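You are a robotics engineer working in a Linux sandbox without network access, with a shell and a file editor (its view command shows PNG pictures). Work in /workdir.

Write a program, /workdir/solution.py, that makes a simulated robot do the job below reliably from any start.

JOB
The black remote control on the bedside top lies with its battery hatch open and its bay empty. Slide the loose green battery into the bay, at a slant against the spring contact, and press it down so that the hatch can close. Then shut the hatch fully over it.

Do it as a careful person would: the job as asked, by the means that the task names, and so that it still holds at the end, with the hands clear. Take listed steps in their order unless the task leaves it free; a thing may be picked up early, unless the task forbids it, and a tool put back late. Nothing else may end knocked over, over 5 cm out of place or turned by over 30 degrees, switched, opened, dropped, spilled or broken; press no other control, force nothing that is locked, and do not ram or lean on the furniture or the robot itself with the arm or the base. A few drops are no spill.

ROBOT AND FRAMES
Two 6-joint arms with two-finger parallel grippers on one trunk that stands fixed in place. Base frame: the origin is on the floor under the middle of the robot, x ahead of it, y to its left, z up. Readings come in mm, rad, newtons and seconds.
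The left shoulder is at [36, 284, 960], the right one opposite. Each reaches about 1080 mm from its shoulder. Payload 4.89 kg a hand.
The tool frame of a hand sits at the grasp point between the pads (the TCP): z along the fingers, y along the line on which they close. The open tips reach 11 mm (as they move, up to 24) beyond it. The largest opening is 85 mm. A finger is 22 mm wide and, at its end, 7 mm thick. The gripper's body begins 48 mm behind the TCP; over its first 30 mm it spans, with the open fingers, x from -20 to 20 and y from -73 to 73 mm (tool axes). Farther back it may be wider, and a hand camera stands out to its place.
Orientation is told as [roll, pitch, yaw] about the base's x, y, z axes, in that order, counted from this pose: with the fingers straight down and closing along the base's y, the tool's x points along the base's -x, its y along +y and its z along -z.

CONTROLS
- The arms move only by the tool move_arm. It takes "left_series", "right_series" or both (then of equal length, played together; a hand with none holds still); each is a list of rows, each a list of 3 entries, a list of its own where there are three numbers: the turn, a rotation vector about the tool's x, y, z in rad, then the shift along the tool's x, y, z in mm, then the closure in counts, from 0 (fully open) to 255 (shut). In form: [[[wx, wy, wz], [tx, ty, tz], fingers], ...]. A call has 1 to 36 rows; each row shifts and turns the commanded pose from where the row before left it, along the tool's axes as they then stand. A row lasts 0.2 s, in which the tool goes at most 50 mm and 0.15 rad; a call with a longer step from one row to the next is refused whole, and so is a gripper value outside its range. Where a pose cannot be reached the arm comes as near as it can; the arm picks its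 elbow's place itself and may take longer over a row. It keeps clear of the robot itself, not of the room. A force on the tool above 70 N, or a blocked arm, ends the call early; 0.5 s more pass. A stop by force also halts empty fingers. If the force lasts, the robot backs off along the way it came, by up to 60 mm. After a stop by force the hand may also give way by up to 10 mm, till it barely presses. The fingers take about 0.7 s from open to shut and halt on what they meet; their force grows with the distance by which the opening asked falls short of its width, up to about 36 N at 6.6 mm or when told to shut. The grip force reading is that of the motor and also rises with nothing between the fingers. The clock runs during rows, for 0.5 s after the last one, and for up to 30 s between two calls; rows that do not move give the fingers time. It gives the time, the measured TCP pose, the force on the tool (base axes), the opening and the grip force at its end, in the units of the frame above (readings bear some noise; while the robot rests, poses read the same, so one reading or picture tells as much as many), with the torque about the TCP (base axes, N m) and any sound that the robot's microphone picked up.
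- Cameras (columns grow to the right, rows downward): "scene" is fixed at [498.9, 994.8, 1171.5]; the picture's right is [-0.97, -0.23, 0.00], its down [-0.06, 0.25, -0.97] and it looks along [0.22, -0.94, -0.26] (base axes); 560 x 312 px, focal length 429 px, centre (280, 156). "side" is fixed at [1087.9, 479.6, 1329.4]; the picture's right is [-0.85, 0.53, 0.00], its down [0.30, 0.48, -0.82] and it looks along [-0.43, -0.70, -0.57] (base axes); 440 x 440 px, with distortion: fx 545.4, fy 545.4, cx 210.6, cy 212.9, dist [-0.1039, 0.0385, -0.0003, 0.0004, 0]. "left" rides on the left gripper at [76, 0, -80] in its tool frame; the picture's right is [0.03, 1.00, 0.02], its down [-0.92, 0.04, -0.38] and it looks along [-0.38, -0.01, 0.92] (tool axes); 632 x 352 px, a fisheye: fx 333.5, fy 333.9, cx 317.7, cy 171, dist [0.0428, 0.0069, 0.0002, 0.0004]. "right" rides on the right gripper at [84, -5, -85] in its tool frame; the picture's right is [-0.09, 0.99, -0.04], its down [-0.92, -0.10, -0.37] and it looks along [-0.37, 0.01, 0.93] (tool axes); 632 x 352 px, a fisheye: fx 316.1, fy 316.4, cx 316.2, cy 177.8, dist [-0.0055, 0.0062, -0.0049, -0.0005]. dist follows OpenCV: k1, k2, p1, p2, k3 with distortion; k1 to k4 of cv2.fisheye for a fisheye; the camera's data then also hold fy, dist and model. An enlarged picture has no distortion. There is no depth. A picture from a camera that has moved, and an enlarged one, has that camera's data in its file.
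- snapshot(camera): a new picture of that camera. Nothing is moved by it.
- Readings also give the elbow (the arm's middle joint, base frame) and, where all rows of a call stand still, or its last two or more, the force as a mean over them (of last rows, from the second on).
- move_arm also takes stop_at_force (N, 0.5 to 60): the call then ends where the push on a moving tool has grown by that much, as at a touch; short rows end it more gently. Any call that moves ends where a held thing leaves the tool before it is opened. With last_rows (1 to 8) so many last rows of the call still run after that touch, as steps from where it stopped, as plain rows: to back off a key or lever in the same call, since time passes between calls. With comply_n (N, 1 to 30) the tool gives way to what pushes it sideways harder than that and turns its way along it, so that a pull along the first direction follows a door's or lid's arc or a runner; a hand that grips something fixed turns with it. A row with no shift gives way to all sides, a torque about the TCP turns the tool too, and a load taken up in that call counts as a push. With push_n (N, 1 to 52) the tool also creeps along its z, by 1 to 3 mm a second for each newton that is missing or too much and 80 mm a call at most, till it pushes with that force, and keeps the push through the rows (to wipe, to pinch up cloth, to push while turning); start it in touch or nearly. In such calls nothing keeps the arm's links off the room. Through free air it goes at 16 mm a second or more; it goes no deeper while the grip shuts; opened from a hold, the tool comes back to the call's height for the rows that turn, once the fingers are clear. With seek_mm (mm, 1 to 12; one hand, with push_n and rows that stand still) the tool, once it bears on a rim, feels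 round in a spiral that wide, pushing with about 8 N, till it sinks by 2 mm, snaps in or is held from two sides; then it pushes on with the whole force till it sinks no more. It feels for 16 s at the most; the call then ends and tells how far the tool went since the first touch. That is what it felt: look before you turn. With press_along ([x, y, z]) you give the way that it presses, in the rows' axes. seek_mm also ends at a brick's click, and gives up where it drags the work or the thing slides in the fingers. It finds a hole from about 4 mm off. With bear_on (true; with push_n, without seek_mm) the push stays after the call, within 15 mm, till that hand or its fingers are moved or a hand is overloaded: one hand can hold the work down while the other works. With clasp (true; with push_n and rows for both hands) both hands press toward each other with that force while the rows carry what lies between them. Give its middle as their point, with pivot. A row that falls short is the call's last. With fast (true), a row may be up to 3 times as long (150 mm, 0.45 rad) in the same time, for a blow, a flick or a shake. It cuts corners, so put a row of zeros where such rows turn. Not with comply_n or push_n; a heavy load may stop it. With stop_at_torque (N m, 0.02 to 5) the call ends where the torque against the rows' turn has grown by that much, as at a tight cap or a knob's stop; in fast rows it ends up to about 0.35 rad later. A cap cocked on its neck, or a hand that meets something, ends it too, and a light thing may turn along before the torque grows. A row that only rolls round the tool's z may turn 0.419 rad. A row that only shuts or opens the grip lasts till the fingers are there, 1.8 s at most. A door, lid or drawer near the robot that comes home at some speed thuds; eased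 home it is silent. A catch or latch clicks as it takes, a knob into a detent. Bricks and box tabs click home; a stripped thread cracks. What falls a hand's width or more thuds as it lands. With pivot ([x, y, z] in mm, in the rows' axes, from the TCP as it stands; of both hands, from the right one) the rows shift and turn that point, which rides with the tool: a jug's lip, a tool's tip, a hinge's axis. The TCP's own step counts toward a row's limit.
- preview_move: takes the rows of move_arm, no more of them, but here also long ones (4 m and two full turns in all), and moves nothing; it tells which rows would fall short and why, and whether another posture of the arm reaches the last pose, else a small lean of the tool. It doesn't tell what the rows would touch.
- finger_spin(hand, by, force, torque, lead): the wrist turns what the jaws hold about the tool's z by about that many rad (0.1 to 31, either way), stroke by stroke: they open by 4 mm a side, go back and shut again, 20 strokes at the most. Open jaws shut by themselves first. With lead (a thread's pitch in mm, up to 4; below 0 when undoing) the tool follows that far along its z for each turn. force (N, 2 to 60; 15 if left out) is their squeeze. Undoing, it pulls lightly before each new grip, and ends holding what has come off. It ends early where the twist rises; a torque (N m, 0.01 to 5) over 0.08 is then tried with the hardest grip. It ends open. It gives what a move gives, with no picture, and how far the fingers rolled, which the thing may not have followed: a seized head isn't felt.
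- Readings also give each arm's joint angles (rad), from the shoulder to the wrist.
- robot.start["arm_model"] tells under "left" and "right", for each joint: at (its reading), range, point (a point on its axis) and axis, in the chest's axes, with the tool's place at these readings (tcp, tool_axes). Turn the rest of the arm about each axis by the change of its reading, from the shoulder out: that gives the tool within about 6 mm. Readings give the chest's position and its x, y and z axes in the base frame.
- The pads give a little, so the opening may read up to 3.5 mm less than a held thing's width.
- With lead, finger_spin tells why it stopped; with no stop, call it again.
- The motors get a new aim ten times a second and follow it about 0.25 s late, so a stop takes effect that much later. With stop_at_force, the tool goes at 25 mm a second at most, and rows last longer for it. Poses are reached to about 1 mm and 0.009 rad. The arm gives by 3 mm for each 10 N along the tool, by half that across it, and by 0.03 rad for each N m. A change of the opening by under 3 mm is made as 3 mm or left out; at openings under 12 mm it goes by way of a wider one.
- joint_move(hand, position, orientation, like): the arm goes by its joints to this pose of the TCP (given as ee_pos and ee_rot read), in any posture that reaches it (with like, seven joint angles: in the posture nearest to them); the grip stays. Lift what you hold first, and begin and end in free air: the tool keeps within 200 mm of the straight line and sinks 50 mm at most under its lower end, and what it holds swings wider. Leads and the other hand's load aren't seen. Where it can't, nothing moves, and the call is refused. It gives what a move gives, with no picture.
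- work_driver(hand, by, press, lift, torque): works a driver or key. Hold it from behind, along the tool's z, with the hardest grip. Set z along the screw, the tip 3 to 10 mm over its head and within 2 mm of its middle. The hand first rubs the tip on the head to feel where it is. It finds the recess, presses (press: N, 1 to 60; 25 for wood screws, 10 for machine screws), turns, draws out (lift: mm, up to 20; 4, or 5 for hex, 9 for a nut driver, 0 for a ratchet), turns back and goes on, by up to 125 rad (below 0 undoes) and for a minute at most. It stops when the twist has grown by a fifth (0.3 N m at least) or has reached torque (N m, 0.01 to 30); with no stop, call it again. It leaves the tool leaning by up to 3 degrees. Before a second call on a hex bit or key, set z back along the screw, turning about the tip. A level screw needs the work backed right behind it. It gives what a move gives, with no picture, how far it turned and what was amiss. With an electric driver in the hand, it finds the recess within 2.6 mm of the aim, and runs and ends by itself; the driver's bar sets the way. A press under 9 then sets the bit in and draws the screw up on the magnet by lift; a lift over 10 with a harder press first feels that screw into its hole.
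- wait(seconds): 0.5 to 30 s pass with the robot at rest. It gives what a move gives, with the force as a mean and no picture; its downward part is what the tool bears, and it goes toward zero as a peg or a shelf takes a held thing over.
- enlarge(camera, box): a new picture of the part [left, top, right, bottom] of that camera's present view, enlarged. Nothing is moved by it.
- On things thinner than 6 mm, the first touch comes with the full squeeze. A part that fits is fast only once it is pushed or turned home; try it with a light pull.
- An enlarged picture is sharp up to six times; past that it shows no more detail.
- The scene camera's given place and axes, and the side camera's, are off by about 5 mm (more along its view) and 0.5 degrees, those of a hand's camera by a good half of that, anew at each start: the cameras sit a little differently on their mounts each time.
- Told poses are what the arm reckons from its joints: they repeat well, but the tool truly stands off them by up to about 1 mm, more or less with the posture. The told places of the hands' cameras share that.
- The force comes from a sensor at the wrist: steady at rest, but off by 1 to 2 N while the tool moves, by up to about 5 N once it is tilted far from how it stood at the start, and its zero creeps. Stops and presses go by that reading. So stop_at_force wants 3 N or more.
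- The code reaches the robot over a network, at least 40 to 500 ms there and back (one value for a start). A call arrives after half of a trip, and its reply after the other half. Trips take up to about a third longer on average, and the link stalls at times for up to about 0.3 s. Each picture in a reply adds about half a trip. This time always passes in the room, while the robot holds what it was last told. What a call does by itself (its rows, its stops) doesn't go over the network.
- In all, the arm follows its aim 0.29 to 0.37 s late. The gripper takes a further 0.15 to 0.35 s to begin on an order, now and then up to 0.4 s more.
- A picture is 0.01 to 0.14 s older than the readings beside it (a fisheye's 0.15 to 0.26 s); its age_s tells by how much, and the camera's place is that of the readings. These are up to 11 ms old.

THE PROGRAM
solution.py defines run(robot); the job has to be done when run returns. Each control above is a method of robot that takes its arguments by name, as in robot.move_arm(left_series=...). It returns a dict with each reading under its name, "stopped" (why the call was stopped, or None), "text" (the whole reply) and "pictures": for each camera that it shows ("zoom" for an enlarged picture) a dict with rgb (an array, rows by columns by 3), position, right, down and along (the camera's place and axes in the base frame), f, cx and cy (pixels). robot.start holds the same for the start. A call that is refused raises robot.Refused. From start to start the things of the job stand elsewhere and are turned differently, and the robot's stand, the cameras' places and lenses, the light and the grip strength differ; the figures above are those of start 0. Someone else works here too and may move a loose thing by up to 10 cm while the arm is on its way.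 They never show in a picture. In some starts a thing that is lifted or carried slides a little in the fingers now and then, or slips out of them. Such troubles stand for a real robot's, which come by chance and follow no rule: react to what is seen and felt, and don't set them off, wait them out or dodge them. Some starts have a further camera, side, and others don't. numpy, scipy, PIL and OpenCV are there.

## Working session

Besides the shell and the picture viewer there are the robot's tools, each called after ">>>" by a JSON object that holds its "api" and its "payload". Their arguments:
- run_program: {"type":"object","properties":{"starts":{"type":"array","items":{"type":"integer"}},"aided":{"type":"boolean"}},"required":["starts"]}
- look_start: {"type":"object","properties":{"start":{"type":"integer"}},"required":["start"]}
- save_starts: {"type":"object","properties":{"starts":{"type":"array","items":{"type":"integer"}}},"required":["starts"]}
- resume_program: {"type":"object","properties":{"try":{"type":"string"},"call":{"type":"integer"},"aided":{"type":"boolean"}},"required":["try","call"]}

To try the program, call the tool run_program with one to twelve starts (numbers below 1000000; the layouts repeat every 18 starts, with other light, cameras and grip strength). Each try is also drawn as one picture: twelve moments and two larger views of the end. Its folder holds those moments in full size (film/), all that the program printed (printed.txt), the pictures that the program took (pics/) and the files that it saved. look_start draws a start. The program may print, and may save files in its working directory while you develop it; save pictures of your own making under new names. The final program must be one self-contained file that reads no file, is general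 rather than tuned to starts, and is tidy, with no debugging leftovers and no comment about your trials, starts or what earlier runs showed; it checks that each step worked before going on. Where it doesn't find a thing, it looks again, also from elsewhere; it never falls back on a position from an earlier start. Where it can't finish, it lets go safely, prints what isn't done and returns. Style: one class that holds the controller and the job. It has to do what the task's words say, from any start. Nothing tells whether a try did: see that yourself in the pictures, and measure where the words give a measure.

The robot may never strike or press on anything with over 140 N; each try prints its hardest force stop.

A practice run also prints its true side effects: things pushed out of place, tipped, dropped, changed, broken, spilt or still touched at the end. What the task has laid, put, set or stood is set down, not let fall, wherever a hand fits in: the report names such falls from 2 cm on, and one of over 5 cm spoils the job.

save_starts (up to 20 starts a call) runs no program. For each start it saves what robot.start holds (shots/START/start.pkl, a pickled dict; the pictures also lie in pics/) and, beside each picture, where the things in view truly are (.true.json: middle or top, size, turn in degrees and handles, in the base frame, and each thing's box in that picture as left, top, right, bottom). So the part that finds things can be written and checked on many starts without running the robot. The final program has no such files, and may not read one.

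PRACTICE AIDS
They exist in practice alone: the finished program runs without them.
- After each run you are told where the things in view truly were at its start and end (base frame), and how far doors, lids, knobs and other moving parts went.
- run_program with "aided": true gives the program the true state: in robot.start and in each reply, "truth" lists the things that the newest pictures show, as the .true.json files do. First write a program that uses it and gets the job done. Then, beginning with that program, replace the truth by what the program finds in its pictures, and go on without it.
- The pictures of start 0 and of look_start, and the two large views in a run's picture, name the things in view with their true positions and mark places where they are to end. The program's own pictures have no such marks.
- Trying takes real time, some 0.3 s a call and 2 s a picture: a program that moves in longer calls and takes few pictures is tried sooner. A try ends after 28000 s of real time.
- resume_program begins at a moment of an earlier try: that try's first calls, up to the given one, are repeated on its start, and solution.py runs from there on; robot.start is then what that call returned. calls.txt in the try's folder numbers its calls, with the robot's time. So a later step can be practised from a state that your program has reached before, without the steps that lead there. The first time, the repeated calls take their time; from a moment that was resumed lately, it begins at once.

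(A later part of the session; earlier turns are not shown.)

```bash
cd /workdir; cat > truth.py <<'E'
import json,glob,pickle
def truth(s):
    T={}
    for f in glob.glob(f'shots/{s}/pics/*.true.json'):
        for t in json.load(open(f))['things']: T[t['name']]=t
    return T
def start(s): return pickle.load(open(f'shots/{s}/start.pkl','rb'))
E
python3 -c "
from truth import *
for s in range(20):
    T=truth(s); d=start(s)
    print('==',s,list(d['pictures']),d['left_ee_pos'],d['right_ee_pos'],d['chest position'], d['pictures']['scene']['position'], d['pictures']['side']['position'])
    for n,t in T.items():
        print('   ',{k:v for k,v in t.items() if k not in('box','moves')})
"
python3 -c "
from truth import *
import numpy as np,cv2
for cam in ['scene','side','left']:
  ims=[]
  for s in range(20):
    im=start(s)['pictures'][cam]['rgb'][:,:,::-1].copy()
    print(cam,im.shape)
    im=cv2.resize(im,(560,312) if cam!='side' else (440,440))
    cv2.putText(im,str(s),(5,25),0,1,(0,255,255),2); ims.append(im)
  cv2.imwrite(f'pics/all_{cam}.png',np.vstack([np.hstack(ims[i:i+4]) for i in range(0,20,4)]))
" | sort | uniq -c
```

```text
== 0 ['scene', 'right', 'left', 'side'] [687.1, 174.0, 974.1] [513.5, -309.0, 1012.6] [0.1, 0.1, 960.1] [ 498.9  994.8 1171.5] [1087.9  479.6 1329.4]
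    {'name': 'rechargeable battery', 'centre': [806.0, 65.0, 721.0], 'size': [15.0, 54.0, 14.0], 'yaw': -146.0, 'tilt': 0, 'foot_top_z': [713.0, 728.0]}
    {'name': 'remote control battery bay', 'top': [927.0, -158.0, 717.0], 'size': [20.0, 62.0], 'yaw': -22.0}
    {'name': 'remote control battery hatch', 'centre': [943.0, -119.0, 772.0], 'handles': [[947.0, -108.0, 805.0]], 'axis': [-0.93, 0.37, 0.0], 'pivot': [938.0, -130.0, 737.0], 'now': 110.0, 'shut_open': [0.0, 110.0]}
    {'name': 'lid', 'centre': [787.0, -94.0, 906.0], 'size': [33.0, 33.0, 16.0], 'yaw': -26.0, 'tilt': 0, 'foot_top_z': [898.0, 914.0]}
    {'name': 'narrow wardrobe door', 'centre': [657.0, -507.0, 1201.0], 'handles': [[606.0, -652.0, 1186.0]], 'axis': [0.0, 0.0, -1.0], 'pivot': [676.0, -295.0, 0.0], 'now': 0.0, 'shut_open': [0.0, 88.0]}
    {'name': 'water bottle', 'centre': [787.0, -94.0, 812.0], 'size': [65.0, 65.0, 197.0], 'yaw': -26.0, 'tilt': 0, 'foot_top_z': [713.0, 911.0]}
    {'name': 'remote control power key', 'centre': [957.0, -83.0, 738.0], 'axis': [0.0, 0.0, -1.0], 'now': -0.0, 'shut_open': [0.0, 2.0]}
    {'name': 'remote control minus key', 'centre': [936.0, -104.0, 738.0], 'axis': [0.0, 0.0, -1.0], 'now': -0.0, 'shut_open': [0.0, 2.0]}
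== 1 ['scene', 'right', 'left', 'side'] [529.2, 331.7, 927.2] [536.8, -160.7, 964.3] [-0.0, 0.1, 960.1] [ 835.2  779.  1087.6] [ 560.6 -320.9 1478.8]
    {'name': 'rechargeable battery', 'centre': [720.0, 184.0, 701.0], 'size': [15.0, 54.0, 14.0], 'yaw': 115.0, 'tilt': 0, 'foot_top_z': [694.0, 708.0]}
    {'name': 'remote control battery bay', 'top': [811.0, 61.0, 697.0], 'size': [20.0, 62.0], 'yaw': -9.0}
    {'name': 'remote control battery hatch', 'centre': [817.0, 103.0, 752.0], 'handles': [[819.0, 115.0, 785.0]], 'axis': [-0.99, 0.15, 0.0], 'pivot': [815.0, 91.0, 717.0], 'now': 110.0, 'shut_open': [0.0, 110.0]}
    {'name': 'narrow wardrobe door', 'centre': [699.0, -410.0, 1172.0], 'handles': [[676.0, -562.0, 1156.0]], 'axis': [0.0, 0.0, -1.0], 'pivot': [677.0, -198.0, -6.0], 'now': 0.0, 'shut_open': [0.0, 88.0]}
    {'name': 'remote control power key', 'centre': [823.0, 141.0, 719.0], 'axis': [0.0, 0.0, -1.0], 'now': -0.0, 'shut_open': [0.0, 2.0]}
    {'name': 'remote control minus key', 'centre': [807.0, 116.0, 719.0], 'axis': [0.0, 0.0, -1.0], 'now': -0.0, 'shut_open': [0.0, 2.0]}
    {'name': 'remote control', 'centre': [818.0, 108.0, 705.0], 'size': [49.0, 169.0, 22.0], 'yaw': -9.0, 'tilt': 0, 'foot_top_z': [694.0, 716.0]}
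    {'name': 'remote control plus key', 'centre': [831.0, 112.0, 719.0], 'axis': [0.0, 0.0, -1.0], 'now': -0.0, 'shut_open': [0.0, 2.0]}
    {'name': 'remote control spring contact', 'centre': [815.0, 88.0, 706.0], 'axis': [0.15, 0.99, 0.0], 'now': -0.0, 'shut_open': [0.0, 3.0]}
== 2 ['scene', 'right', 'left', 'side'] [526.1, 192.8, 980.9] [589.7, -290.3, 1049.8] [0.0, 0.1, 960.0] [ 641.   715.7 1089.7] [ 210.2 1059.  1826.5]
    {'name': 'rechargeable battery', 'centre': [822.0, 171.0, 722.0], 'size': [15.0, 52.0, 14.0], 'yaw': -57.0, 'tilt': 0, 'foot_top_z': [715.0, 729.0]}
    {'name': 'remote control battery bay', 'top': [916.0, -25.0, 718.0], 'size': [19.0, 59.0], 'yaw': -4.0}
    {'name': 'remote control battery hatch', 'centre': [918.0, 15.0, 772.0], 'handles': [[919.0, 27.0, 803.0]], 'axis': [-1.0, 0.06, 0.0], 'pivot': [918.0, 3.0, 738.0], 'now': 110.0, 'shut_open': [0.0, 110.0]}
    {'name': 'narrow wardrobe door', 'centre': [780.0, -346.0, 1198.0], 'handles': [[758.0, -493.0, 1183.0]], 'axis': [0.0, 0.0, -1.0], 'pivot': [758.0, -142.0, 9.0], 'now': 0.0, 'shut_open': [0.0, 88.0]}
    {'name': 'mirror door', 'centre': [685.0, -685.0, 1197.0], 'handles': [[789.0, -564.0, 1136.0]], 'axis': [0.0, 0.0, 1.0], 'pivot': [574.0, -802.0, 9.0], 'now': 0.0, 'shut_open': [0.0, 75.0]}
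== 3 ['scene', 'right', 'left', 'side'] [531.6, 263.6, 931.9] [577.7, -186.8, 988.3] [0.1, 0.2, 960.1] [ 404.5  698.8 1016.1] [1098.7  546.6 1295. ]
    {'name': 'rechargeable battery', 'centre': [845.0, 122.0, 705.0], 'size': [14.0, 48.0, 13.0], 'yaw': -106.0, 'tilt': 0, 'foot_top_z': [698.0, 711.0]}
    {'name': 'remote control battery bay', 'top': [941.0, -6.0, 701.0], 'size': [18.0, 56.0], 'yaw': 7.0}
    {'name': 'remote control battery hatch', 'centre': [937.0, 32.0, 751.0], 'handles': [[936.0, 43.0, 781.0]], 'axis': [-0.99, -0.12, 0.0], 'pivot': [938.0, 21.0, 720.0], 'now': 110.0, 'shut_open': [0.0, 110.0]}
    {'name': 'narrow wardrobe door', 'centre': [723.0, -413.0, 1169.0], 'handles': [[676.0, -544.0, 1154.0]], 'axis': [0.0, 0.0, -1.0], 'pivot': [739.0, -221.0, 9.0], 'now': 0.0, 'shut_open': [0.0, 88.0]}
== 4 ['scene', 'right', 'left', 'side'] [600.3, 216.4, 1016.3] [609.2, -225.5, 1061.3] [-0.0, 0.1, 959.9] [ 587.7  690.  1138.3] [ 471.3 1181.9 1798.1]
    {'name': 'rechargeable battery', 'centre': [791.0, 137.0, 774.0], 'size': [15.0, 52.0, 14.0], 'yaw': 14.0, 'tilt': 0, 'foot_top_z': [767.0, 781.0]}
    {'name': 'remote control battery bay', 'top': [907.0, -14.0, 770.0], 'size': [20.0, 60.0], 'yaw': -9.0}
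    {'name': 'remote control battery hatch', 'centre': [912.0, 24.0, 825.0], 'handles': [[914.0, 33.0, 858.0]], 'axis': [-0.99, 0.15, 0.0], 'pivot': [911.0, 15.0, 790.0], 'now': 105.4, 'shut_open': [0.0, 110.0]}
    {'name': 'narrow wardrobe door', 'centre': [729.0, -371.0, 1286.0], 'handles': [[701.0, -518.0, 1269.0]], 'axis': [0.0, 0.0, -1.0], 'pivot': [715.0, -164.0, 8.0], 'now': 0.0, 'shut_open': [0.0, 88.0]}
    {'name': 'remote control minus key', 'centre': [903.0, 39.0, 791.0], 'axis': [0.0, 0.0, -1.0], 'now': -0.0, 'shut_open': [0.0, 2.0]}
    {'name': 'remote control power key', 'centre': [919.0, 64.0, 791.0], 'axis': [0.0, 0.0, -1.0], 'now': -0.0, 'shut_open': [0.0, 2.0]}
    {'name': 'remote control', 'centre': [914.0, 32.0, 778.0], 'size': [48.0, 165.0, 22.0], 'yaw': -9.0, 'tilt': 0, 'foot_top_z': [767.0, 789.0]}
    {'name': 'remote control plus key', 'centre': [926.0, 35.0, 791.0], 'axis': [0.0, 0.0, -1.0], 'now': -0.0, 'shut_open': [0.0, 2.0]}
== 5 ['scene', 'right', 'left', 'side'] [648.2, 236.6, 945.3] [516.3, -218.4, 984.3] [0.1, 0.1, 960.2] [272.8 632.7 992.9] [ 967.8  582.2 1219.5]
    {'name': 'rechargeable battery', 'centre': [759.0, 212.0, 677.0], 'size': [14.0, 48.0, 13.0], 'yaw': -154.0, 'tilt': 0, 'foot_top_z': [670.0, 683.0]}
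    {'name': 'remote control battery bay', 'top': [798.0, -4.0, 673.0], 'size': [18.0, 55.0], 'yaw': -16.0}
    {'name': 'remote control battery hatch', 'centre': [807.0, 29.0, 724.0], 'handles': [[810.0, 36.0, 755.0]], 'axis': [-0.96, 0.28, 0.0], 'pivot': [805.0, 22.0, 691.0], 'now': 103.6, 'shut_open': [0.0, 110.0]}
    {'name': 'narrow wardrobe door', 'centre': [697.0, -331.0, 1135.0], 'handles': [[664.0, -465.0, 1121.0]], 'axis': [0.0, 0.0, -1.0], 'pivot': [693.0, -139.0, -10.0], 'now': 0.0, 'shut_open': [0.0, 88.0]}
    {'name': 'remote control power key', 'centre': [818.0, 66.0, 693.0], 'axis': [0.0, 0.0, -1.0], 'now': -0.0, 'shut_open': [0.0, 2.0]}
    {'name': 'remote control minus key', 'centre': [801.0, 45.0, 693.0], 'axis': [0.0, 0.0, -1.0], 'now': -0.0, 'shut_open': [0.0, 2.0]}
    {'name': 'remote control plus key', 'centre': [821.0, 39.0, 693.0], 'axis': [0.0, 0.0, -1.0], 'now': -0.0, 'shut_open': [0.0, 2.0]}
    {'name': 'remote control', 'centre': [810.0, 37.0, 680.0], 'size': [44.0, 152.0, 20.0], 'yaw': -16.0, 'tilt': 0, 'foot_top_z': [670.0, 690.0]}
    {'name': 'cologne cap', 'centre': [1005.0, 189.0, 764.0], 'size': [20.0, 20.0, 27.0], 'yaw': -148.0, 'tilt': 0, 'foot_top_z': [750.0, 777.0]}
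    {'name': 'cologne bottle', 'centre': [1005.0, 189.0, 719.0], 'size': [46.0, 27.0, 97.0], 'yaw': -148.0, 'tilt': 0, 'foot_top_z': [670.0, 767.0]}
    {'name': 'mirror door', 'centre': [580.0, -638.0, 1135.0], 'handles': [[687.0, -534.0, 1076.0]], 'axis': [0.0, 0.0, 1.0], 'pivot': [467.0, -736.0, -10.0], 'now': 0.0, 'shut_open': [0.0, 75.0]}
== 6 ['scene', 'right', 'left', 'side'] [537.1, 254.7, 956.6] [675.4, -202.6, 952.5] [0.0, -0.1, 960.1] [ 859.9  748.  1127.6] [ 425.6  696.4 1708.3]
    {'name': 'rechargeable battery', 'centre': [879.0, 198.0, 695.0], 'size': [14.0, 49.0, 13.0], 'yaw': 119.0, 'tilt': 0, 'foot_top_z': [689.0, 702.0]}
    {'name': 'remote control battery bay', 'top': [967.0, -33.0, 691.0], 'size': [18.0, 56.0], 'yaw': -18.0}
    {'name': 'remote control battery hatch', 'centre': [978.0, 3.0, 742.0], 'handles': [[981.0, 13.0, 771.0]], 'axis': [-0.95, 0.3, 0.0], 'pivot': [975.0, -8.0, 710.0], 'now': 110.0, 'shut_open': [0.0, 110.0]}
    {'name': 'conditioner bottle flip lid', 'centre': [835.0, -23.0, 886.0], 'handles': [[849.0, -8.0, 882.0]], 'axis': [0.72, -0.69, 0.0], 'pivot': [821.0, -38.0, 882.0], 'now': -0.0, 'shut_open': [0.0, 150.0]}
    {'name': 'narrow wardrobe door', 'centre': [737.0, -361.0, 1154.0], 'handles': [[701.0, -495.0, 1139.0]], 'axis': [0.0, 0.0, -1.0], 'pivot': [739.0, -168.0, 8.0], 'now': 0.0, 'shut_open': [0.0, 88.0]}
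    {'name': 'conditioner bottle', 'centre': [834.0, -23.0, 785.0], 'size': [73.0, 42.0, 192.0], 'yaw': 136.0, 'tilt': 0, 'foot_top_z': [689.0, 881.0]}
    {'name': 'remote control minus key', 'centre': [971.0, 16.0, 711.0], 'axis': [0.0, 0.0, -1.0], 'now': -0.0, 'shut_open': [0.0, 2.0]}
== 7 ['scene', 'right', 'left', 'side'] [641.7, 276.6, 922.3] [589.9, -220.2, 984.6] [0.0, 0.1, 960.1] [ 557.6 1096.9 1064.5] [1059.9  574.7 1284.6]
    {'name': 'rechargeable battery', 'centre': [878.0, 94.0, 680.0], 'size': [13.0, 47.0, 13.0], 'yaw': 138.0, 'tilt': 0, 'foot_top_z': [674.0, 686.0]}
    {'name': 'remote control battery bay', 'top': [887.0, -64.0, 676.0], 'size': [18.0, 54.0], 'yaw': 14.0}
    {'name': 'remote control battery hatch', 'centre': [878.0, -28.0, 725.0], 'handles': [[875.0, -18.0, 754.0]], 'axis': [-0.97, -0.25, 0.0], 'pivot': [880.0, -39.0, 694.0], 'now': 110.0, 'shut_open': [0.0, 110.0]}
    {'name': 'narrow wardrobe door', 'centre': [709.0, -424.0, 1131.0], 'handles': [[669.0, -553.0, 1117.0]], 'axis': [0.0, 0.0, -1.0], 'pivot': [717.0, -236.0, 4.0], 'now': 0.0, 'shut_open': [0.0, 88.0]}
    {'name': 'remote control power key', 'centre': [869.0, 5.0, 696.0], 'axis': [0.0, 0.0, -1.0], 'now': -0.0, 'shut_open': [0.0, 2.0]}
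    {'name': 'remote control minus key', 'centre': [865.0, -21.0, 696.0], 'axis': [0.0, 0.0, -1.0], 'now': -0.0, 'shut_open': [0.0, 2.0]}
    {'name': 'cologne cap', 'centre': [999.0, 67.0, 783.0], 'size': [20.0, 20.0, 28.0], 'yaw': -129.0, 'tilt': 0, 'foot_top_z': [769.0, 797.0]}
    {'name': 'remote control plus key', 'centre': [885.0, -16.0, 696.0], 'axis': [0.0, 0.0, -1.0], 'now': -0.0, 'shut_open': [0.0, 2.0]}
    {'name': 'remote control', 'centre': [877.0, -24.0, 683.0], 'size': [43.0, 149.0, 20.0], 'yaw': 14.0, 'tilt': 0, 'foot_top_z': [674.0, 693.0]}
== 8 ['scene', 'right', 'left', 'side'] [557.2, 288.7, 1013.5] [544.3, -285.3, 1010.2] [-0.1, -0.1, 960.0] [ 344.9  681.  1090.2] [ 645.7  911.8 1565.6]
    {'name': 'rechargeable battery', 'centre': [769.0, 77.0, 697.0], 'size': [15.0, 52.0, 14.0], 'yaw': -19.0, 'tilt': 0, 'foot_top_z': [690.0, 704.0]}
    {'name': 'remote control battery bay', 'top': [870.0, -7.0, 693.0], 'size': [20.0, 60.0], 'yaw': 4.0}
    {'name': 'remote control battery hatch', 'centre': [867.0, 33.0, 746.0], 'handles': [[866.0, 45.0, 778.0]], 'axis': [-1.0, -0.07, 0.0], 'pivot': [868.0, 21.0, 712.0], 'now': 110.0, 'shut_open': [0.0, 110.0]}
    {'name': 'narrow wardrobe door', 'centre': [657.0, -438.0, 1157.0], 'handles': [[612.0, -580.0, 1142.0]], 'axis': [0.0, 0.0, -1.0], 'pivot': [666.0, -231.0, 6.0], 'now': 0.0, 'shut_open': [0.0, 88.0]}
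== 9 ['scene', 'right', 'left', 'side'] [710.7, 168.6, 825.9] [502.0, -248.7, 912.7] [-0.1, -0.1, 960.0] [850.3 611.8 910.7] [  29.9  659.5 1344.1]
    {'name': 'rechargeable battery', 'centre': [658.0, 33.0, 600.0], 'size': [13.0, 48.0, 13.0], 'yaw': 165.0, 'tilt': 0, 'foot_top_z': [593.0, 606.0]}
    {'name': 'remote control battery bay', 'top': [758.0, -87.0, 596.0], 'size': [18.0, 55.0], 'yaw': -19.0}
    {'name': 'remote control battery hatch', 'centre': [770.0, -52.0, 645.0], 'handles': [[774.0, -42.0, 675.0]], 'axis': [-0.94, 0.33, 0.0], 'pivot': [767.0, -62.0, 614.0], 'now': 110.0, 'shut_open': [0.0, 110.0]}
    {'name': 'narrow wardrobe door', 'centre': [607.0, -478.0, 1004.0], 'handles': [[574.0, -610.0, 991.0]], 'axis': [0.0, 0.0, -1.0], 'pivot': [604.0, -289.0, -7.0], 'now': 0.0, 'shut_open': [0.0, 88.0]}
    {'name': 'remote control power key', 'centre': [782.0, -19.0, 616.0], 'axis': [0.0, 0.0, -1.0], 'now': -0.0, 'shut_open': [0.0, 2.0]}
    {'name': 'remote control minus key', 'centre': [764.0, -39.0, 616.0], 'axis': [0.0, 0.0, -1.0], 'now': -0.0, 'shut_open': [0.0, 2.0]}
    {'name': 'remote control plus key', 'centre': [784.0, -46.0, 616.0], 'axis': [0.0, 0.0, -1.0], 'now': -0.0, 'shut_open': [0.0, 2.0]}
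    {'name': 'remote control', 'centre': [772.0, -47.0, 603.0], 'size': [43.0, 150.0, 20.0], 'yaw': -19.0, 'tilt': 0, 'foot_top_z': [593.0, 613.0]}
    {'name': 'book', 'centre': [921.0, -147.0, 676.0], 'size': [19.0, 127.0, 166.0], 'yaw': 32.0, 'tilt': 0, 'foot_top_z': [593.0, 759.0]}
    {'name': 'right bedside drawer', 'centre': [751.0, -88.0, 496.0], 'handles': [[601.0, -87.0, 516.0]], 'axis': [-1.0, 0.01, 0.0], 'now': 0.0, 'shut_open': [0.0, 265.0]}
== 10 ['scene', 'right', 'left', 'side'] [687.4, 309.9, 986.3] [504.0, -244.0, 977.6] [-0.1, -0.1, 960.0] [ 276.3  657.2 1090.7] [ 844.   708.3 1298.1]
    {'name': 'rechargeable battery', 'centre': [829.0, 55.0, 717.0], 'size': [15.0, 53.0, 14.0], 'yaw': 43.0, 'tilt': 0, 'foot_top_z': [710.0, 724.0]}
    {'name': 'remote control battery bay', 'top': [914.0, -63.0, 713.0], 'size': [20.0, 61.0], 'yaw': -15.0}
    {'name': 'remote control battery hatch', 'centre': [925.0, -23.0, 768.0], 'handles': [[928.0, -11.0, 800.0]], 'axis': [-0.96, 0.27, 0.0], 'pivot': [922.0, -34.0, 733.0], 'now': 110.0, 'shut_open': [0.0, 110.0]}
    {'name': 'narrow wardrobe door', 'centre': [715.0, -504.0, 1190.0], 'handles': [[668.0, -648.0, 1175.0]], 'axis': [0.0, 0.0, -1.0], 'pivot': [727.0, -294.0, 8.0], 'now': 0.0, 'shut_open': [0.0, 88.0]}
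    {'name': 'thread cone', 'centre': [866.0, -202.0, 768.0], 'size': [63.0, 63.0, 116.0], 'yaw': 32.0, 'tilt': 0, 'foot_top_z': [710.0, 826.0]}
== 11 ['scene', 'right', 'left', 'side'] [624.3, 195.0, 919.8] [567.2, -299.7, 906.0] [0.0, -0.1, 960.0] [ 272.2  473.1 1118.5] [ 598.3  733.9 1565.6]
    {'name': 'rechargeable battery', 'centre': [744.0, 7.0, 675.0], 'size': [13.0, 47.0, 13.0], 'yaw': -160.0, 'tilt': 0, 'foot_top_z': [669.0, 681.0]}
    {'name': 'remote control battery bay', 'top': [853.0, -116.0, 671.0], 'size': [18.0, 54.0], 'yaw': -17.0}
    {'name': 'remote control battery hatch', 'centre': [863.0, -81.0, 720.0], 'handles': [[866.0, -71.0, 748.0]], 'axis': [-0.96, 0.29, 0.0], 'pivot': [860.0, -91.0, 689.0], 'now': 110.0, 'shut_open': [0.0, 110.0]}
    {'name': 'narrow wardrobe door', 'centre': [669.0, -419.0, 1130.0], 'handles': [[633.0, -548.0, 1116.0]], 'axis': [0.0, 0.0, -1.0], 'pivot': [672.0, -233.0, -7.0], 'now': 0.0, 'shut_open': [0.0, 88.0]}
    {'name': 'remote control power key', 'centre': [873.0, -49.0, 690.0], 'axis': [0.0, 0.0, -1.0], 'now': -0.0, 'shut_open': [0.0, 2.0]}
    {'name': 'remote control minus key', 'centre': [856.0, -69.0, 690.0], 'axis': [0.0, 0.0, -1.0], 'now': -0.0, 'shut_open': [0.0, 2.0]}
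    {'name': 'remote control', 'centre': [865.0, -77.0, 678.0], 'size': [43.0, 147.0, 19.0], 'yaw': -17.0, 'tilt': 0, 'foot_top_z': [669.0, 688.0]}
    {'name': 'remote control plus key', 'centre': [876.0, -75.0, 690.0], 'axis': [0.0, 0.0, -1.0], 'now': -0.0, 'shut_open': [0.0, 2.0]}
== 12 ['scene', 'right', 'left', 'side'] [580.8, 290.2, 876.2] [547.7, -119.1, 916.1] [0.1, 0.1, 959.9] [ 279.6 -501.3  904.8] [ 981.6  634.7 1149.8]
    {'name': 'rechargeable battery', 'centre': [739.0, 195.0, 625.0], 'size': [14.0, 49.0, 13.0], 'yaw': -177.0, 'tilt': 0, 'foot_top_z': [618.0, 631.0]}
    {'name': 'remote control battery bay', 'top': [854.0, 65.0, 621.0], 'size': [18.0, 56.0], 'yaw': 14.0}
    {'name': 'remote control battery hatch', 'centre': [845.0, 102.0, 671.0], 'handles': [[842.0, 113.0, 701.0]], 'axis': [-0.97, -0.24, 0.0], 'pivot': [848.0, 92.0, 639.0], 'now': 110.0, 'shut_open': [0.0, 110.0]}
    {'name': 'narrow wardrobe door', 'centre': [699.0, -350.0, 1045.0], 'handles': [[667.0, -486.0, 1032.0]], 'axis': [0.0, 0.0, -1.0], 'pivot': [692.0, -158.0, -7.0], 'now': 0.0, 'shut_open': [0.0, 88.0]}
    {'name': 'remote control power key', 'centre': [837.0, 136.0, 641.0], 'axis': [0.0, 0.0, -1.0], 'now': -0.0, 'shut_open': [0.0, 2.0]}
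    {'name': 'remote control minus key', 'centre': [832.0, 110.0, 641.0], 'axis': [0.0, 0.0, -1.0], 'now': -0.0, 'shut_open': [0.0, 2.0]}
    {'name': 'remote control plus key', 'centre': [853.0, 115.0, 641.0], 'axis': [0.0, 0.0, -1.0], 'now': -0.0, 'shut_open': [0.0, 2.0]}
    {'name': 'remote control', 'centre': [844.0, 107.0, 628.0], 'size': [44.0, 153.0, 20.0], 'yaw': 14.0, 'tilt': 0, 'foot_top_z': [618.0, 639.0]}
== 13 ['scene', 'right', 'left', 'side'] [562.5, 253.6, 987.8] [524.8, -197.4, 985.1] [0.1, 0.2, 960.1] [ 133.   516.6 1039.2] [ 631.7  487.4 1474.8]
    {'name': 'rechargeable battery', 'centre': [832.0, 140.0, 668.0], 'size': [15.0, 52.0, 14.0], 'yaw': -155.0, 'tilt': 0, 'foot_top_z': [661.0, 675.0]}
    {'name': 'remote control battery bay', 'top': [910.0, 69.0, 664.0], 'size': [20.0, 60.0], 'yaw': 13.0}
    {'name': 'remote control battery hatch', 'centre': [901.0, 107.0, 719.0], 'handles': [[899.0, 117.0, 752.0]], 'axis': [-0.98, -0.22, 0.0], 'pivot': [904.0, 98.0, 684.0], 'now': 106.9, 'shut_open': [0.0, 110.0]}
    {'name': 'narrow wardrobe door', 'centre': [771.0, -361.0, 1118.0], 'handles': [[743.0, -509.0, 1104.0]], 'axis': [0.0, 0.0, -1.0], 'pivot': [755.0, -153.0, -8.0], 'now': 0.0, 'shut_open': [0.0, 88.0]}
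== 14 ['scene', 'right', 'left', 'side'] [620.6, 303.7, 903.9] [619.0, -194.7, 980.6] [0.1, -0.0, 959.9] [483.6 765.6 982.8] [ 462.2  798.5 1608.4]
    {'name': 'rechargeable battery', 'centre': [783.0, 207.0, 647.0], 'size': [14.0, 49.0, 13.0], 'yaw': -124.0, 'tilt': 0, 'foot_top_z': [640.0, 653.0]}
    {'name': 'remote control battery bay', 'top': [871.0, 97.0, 643.0], 'size': [18.0, 56.0], 'yaw': 11.0}
    {'name': 'remote control battery hatch', 'centre': [864.0, 132.0, 695.0], 'handles': [[862.0, 140.0, 726.0]], 'axis': [-0.98, -0.19, 0.0], 'pivot': [866.0, 124.0, 662.0], 'now': 104.8, 'shut_open': [0.0, 110.0]}
    {'name': 'narrow wardrobe door', 'centre': [741.0, -339.0, 1084.0], 'handles': [[714.0, -477.0, 1070.0]], 'axis': [0.0, 0.0, -1.0], 'pivot': [728.0, -145.0, -9.0], 'now': 0.0, 'shut_open': [0.0, 88.0]}
    {'name': 'remote control power key', 'centre': [857.0, 170.0, 663.0], 'axis': [0.0, 0.0, -1.0], 'now': -0.0, 'shut_open': [0.0, 2.0]}
    {'name': 'remote control minus key', 'centre': [851.0, 143.0, 663.0], 'axis': [0.0, 0.0, -1.0], 'now': -0.0, 'shut_open': [0.0, 2.0]}
    {'name': 'remote control plus key', 'centre': [872.0, 147.0, 663.0], 'axis': [0.0, 0.0, -1.0], 'now': -0.0, 'shut_open': [0.0, 2.0]}
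    {'name': 'remote control', 'centre': [863.0, 140.0, 651.0], 'size': [45.0, 155.0, 20.0], 'yaw': 11.0, 'tilt': 0, 'foot_top_z': [640.0, 661.0]}
== 15 ['scene', 'right', 'left', 'side'] [631.5, 256.9, 932.8] [545.1, -313.2, 891.3] [0.2, 0.2, 959.9] [266.1 608.1 896.6] [ 571.8  896.9 1444.8]
    {'name': 'rechargeable battery', 'centre': [850.0, 106.0, 610.0], 'size': [13.0, 48.0, 13.0], 'yaw': 136.0, 'tilt': 0, 'foot_top_z': [604.0, 617.0]}
    {'name': 'remote control battery bay', 'top': [908.0, -99.0, 607.0], 'size': [18.0, 55.0], 'yaw': -10.0}
    {'name': 'remote control battery hatch', 'centre': [915.0, -62.0, 656.0], 'handles': [[917.0, -51.0, 686.0]], 'axis': [-0.98, 0.18, 0.0], 'pivot': [913.0, -72.0, 625.0], 'now': 110.0, 'shut_open': [0.0, 110.0]}
    {'name': 'narrow wardrobe door', 'centre': [719.0, -413.0, 1018.0], 'handles': [[684.0, -546.0, 1005.0]], 'axis': [0.0, 0.0, -1.0], 'pivot': [721.0, -223.0, -2.0], 'now': 0.0, 'shut_open': [0.0, 88.0]}
    {'name': 'mirror door', 'centre': [597.0, -715.0, 1018.0], 'handles': [[705.0, -615.0, 966.0]], 'axis': [0.0, 0.0, 1.0], 'pivot': [482.0, -811.0, -2.0], 'now': 0.0, 'shut_open': [0.0, 75.0]}
== 16 ['scene', 'right', 'left', 'side'] [568.8, 233.0, 903.6] [653.2, -275.9, 955.1] [-0.0, 0.0, 959.8] [769.7 732.3 933.6] [ 453.8  818.2 1489.8]
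    {'name': 'rechargeable battery', 'centre': [814.0, 175.0, 647.0], 'size': [14.0, 48.0, 13.0], 'yaw': -5.0, 'tilt': 0, 'foot_top_z': [640.0, 653.0]}
    {'name': 'remote control battery bay', 'top': [875.0, 31.0, 643.0], 'size': [18.0, 55.0], 'yaw': -10.0}
    {'name': 'remote control battery hatch', 'centre': [881.0, 65.0, 694.0], 'handles': [[883.0, 73.0, 724.0]], 'axis': [-0.98, 0.17, 0.0], 'pivot': [880.0, 57.0, 661.0], 'now': 104.9, 'shut_open': [0.0, 110.0]}
    {'name': 'narrow wardrobe door', 'centre': [759.0, -367.0, 1075.0], 'handles': [[736.0, -503.0, 1061.0]], 'axis': [0.0, 0.0, -1.0], 'pivot': [742.0, -177.0, 5.0], 'now': 0.0, 'shut_open': [0.0, 88.0]}
    {'name': 'remote control minus key', 'centre': [873.0, 80.0, 663.0], 'axis': [0.0, 0.0, -1.0], 'now': -0.0, 'shut_open': [0.0, 2.0]}
    {'name': 'remote control power key', 'centre': [888.0, 102.0, 663.0], 'axis': [0.0, 0.0, -1.0], 'now': -0.0, 'shut_open': [0.0, 2.0]}
    {'name': 'mirror door', 'centre': [665.0, -681.0, 1075.0], 'handles': [[764.0, -570.0, 1020.0]], 'axis': [0.0, 0.0, 1.0], 'pivot': [560.0, -787.0, 5.0], 'now': 0.0, 'shut_open': [0.0, 75.0]}
    {'name': 'remote control', 'centre': [883.0, 73.0, 650.0], 'size': [44.0, 152.0, 20.0], 'yaw': -10.0, 'tilt': 0, 'foot_top_z': [640.0, 661.0]}
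    {'name': 'remote control plus key', 'centre': [894.0, 76.0, 663.0], 'axis': [0.0, 0.0, -1.0], 'now': -0.0, 'shut_open': [0.0, 2.0]}
== 17 ['scene', 'right', 'left', 'side'] [578.6, 224.1, 1053.5] [572.9, -224.0, 1054.9] [-0.1, -0.0, 960.2] [ 247.6  910.8 1292.7] [ 983.3  577.6 1325. ]
    {'name': 'rechargeable battery', 'centre': [799.0, 117.0, 772.0], 'size': [15.0, 52.0, 14.0], 'yaw': -21.0, 'tilt': 0, 'foot_top_z': [765.0, 779.0]}
    {'name': 'remote control battery bay', 'top': [895.0, -99.0, 768.0], 'size': [20.0, 60.0], 'yaw': -9.0}
    {'name': 'remote control battery hatch', 'centre': [901.0, -61.0, 822.0], 'handles': [[902.0, -51.0, 855.0]], 'axis': [-0.99, 0.15, 0.0], 'pivot': [899.0, -71.0, 787.0], 'now': 106.9, 'shut_open': [0.0, 110.0]}
    {'name': 'narrow wardrobe door', 'centre': [698.0, -452.0, 1286.0], 'handles': [[660.0, -596.0, 1270.0]], 'axis': [0.0, 0.0, -1.0], 'pivot': [698.0, -246.0, 2.0], 'now': 0.0, 'shut_open': [0.0, 88.0]}
== 18 ['scene', 'right', 'left', 'side'] [544.8, 132.1, 971.9] [487.3, -276.8, 986.9] [-0.1, 0.0, 960.1] [ 609.7  608.7 1157.8] [ 507.7  882.  2024.4]
    {'name': 'rechargeable battery', 'centre': [806.0, 65.0, 721.0], 'size': [15.0, 54.0, 14.0], 'yaw': -146.0, 'tilt': 0, 'foot_top_z': [713.0, 728.0]}
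    {'name': 'remote control battery bay', 'top': [927.0, -158.0, 717.0], 'size': [20.0, 62.0], 'yaw': -22.0}
    {'name': 'remote control battery hatch', 'centre': [943.0, -119.0, 772.0], 'handles': [[947.0, -108.0, 805.0]], 'axis': [-0.93, 0.37, 0.0], 'pivot': [938.0, -130.0, 737.0], 'now': 110.0, 'shut_open': [0.0, 110.0]}
    {'name': 'lid', 'centre': [787.0, -94.0, 906.0], 'size': [33.0, 33.0, 16.0], 'yaw': -26.0, 'tilt': 0, 'foot_top_z': [898.0, 914.0]}
    {'name': 'narrow wardrobe door', 'centre': [657.0, -507.0, 1201.0], 'handles': [[606.0, -652.0, 1186.0]], 'axis': [0.0, 0.0, -1.0], 'pivot': [676.0, -295.0, 0.0], 'now': 0.0, 'shut_open': [0.0, 88.0]}
    {'name': 'water bottle', 'centre': [787.0, -94.0, 812.0], 'size': [65.0, 65.0, 197.0], 'yaw': -26.0, 'tilt': 0, 'foot_top_z': [713.0, 911.0]}
== 19 ['scene', 'right', 'left', 'side'] [697.6, 356.6, 966.0] [529.8, -182.7, 962.8] [0.1, -0.0, 960.0] [ 380.  -603.2 1017.6] [ 154.   537.1 1229.8]
    {'name': 'rechargeable battery', 'centre': [720.0, 184.0, 701.0], 'size': [15.0, 54.0, 14.0], 'yaw': 115.0, 'tilt': 0, 'foot_top_z': [694.0, 708.0]}
    {'name': 'remote control battery bay', 'top': [811.0, 61.0, 697.0], 'size': [20.0, 62.0], 'yaw': -9.0}
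    {'name': 'remote control battery hatch', 'centre': [817.0, 103.0, 752.0], 'handles': [[819.0, 115.0, 785.0]], 'axis': [-0.99, 0.15, 0.0], 'pivot': [815.0, 91.0, 717.0], 'now': 110.0, 'shut_open': [0.0, 110.0]}
    {'name': 'remote control power key', 'centre': [823.0, 141.0, 719.0], 'axis': [0.0, 0.0, -1.0], 'now': -0.0, 'shut_open': [0.0, 2.0]}
    {'name': 'narrow wardrobe door', 'centre': [699.0, -410.0, 1172.0], 'handles': [[676.0, -562.0, 1156.0]], 'axis': [0.0, 0.0, -1.0], 'pivot': [677.0, -198.0, -6.0], 'now': 0.0, 'shut_open': [0.0, 88.0]}
    {'name': 'remote control minus key', 'centre': [807.0, 116.0, 719.0], 'axis': [0.0, 0.0, -1.0], 'now': -0.0, 'shut_open': [0.0, 2.0]}
    {'name': 'remote control plus key', 'centre': [831.0, 112.0, 719.0], 'axis': [0.0, 0.0, -1.0], 'now': -0.0, 'shut_open': [0.0, 2.0]}
    {'name': 'remote control', 'centre': [818.0, 108.0, 705.0], 'size': [49.0, 169.0, 22.0], 'yaw': -9.0, 'tilt': 0, 'foot_top_z': [694.0, 716.0]}
     20 left (352, 632, 3)
     20 scene (312, 560, 3)
     20 side (440, 440, 3)
```

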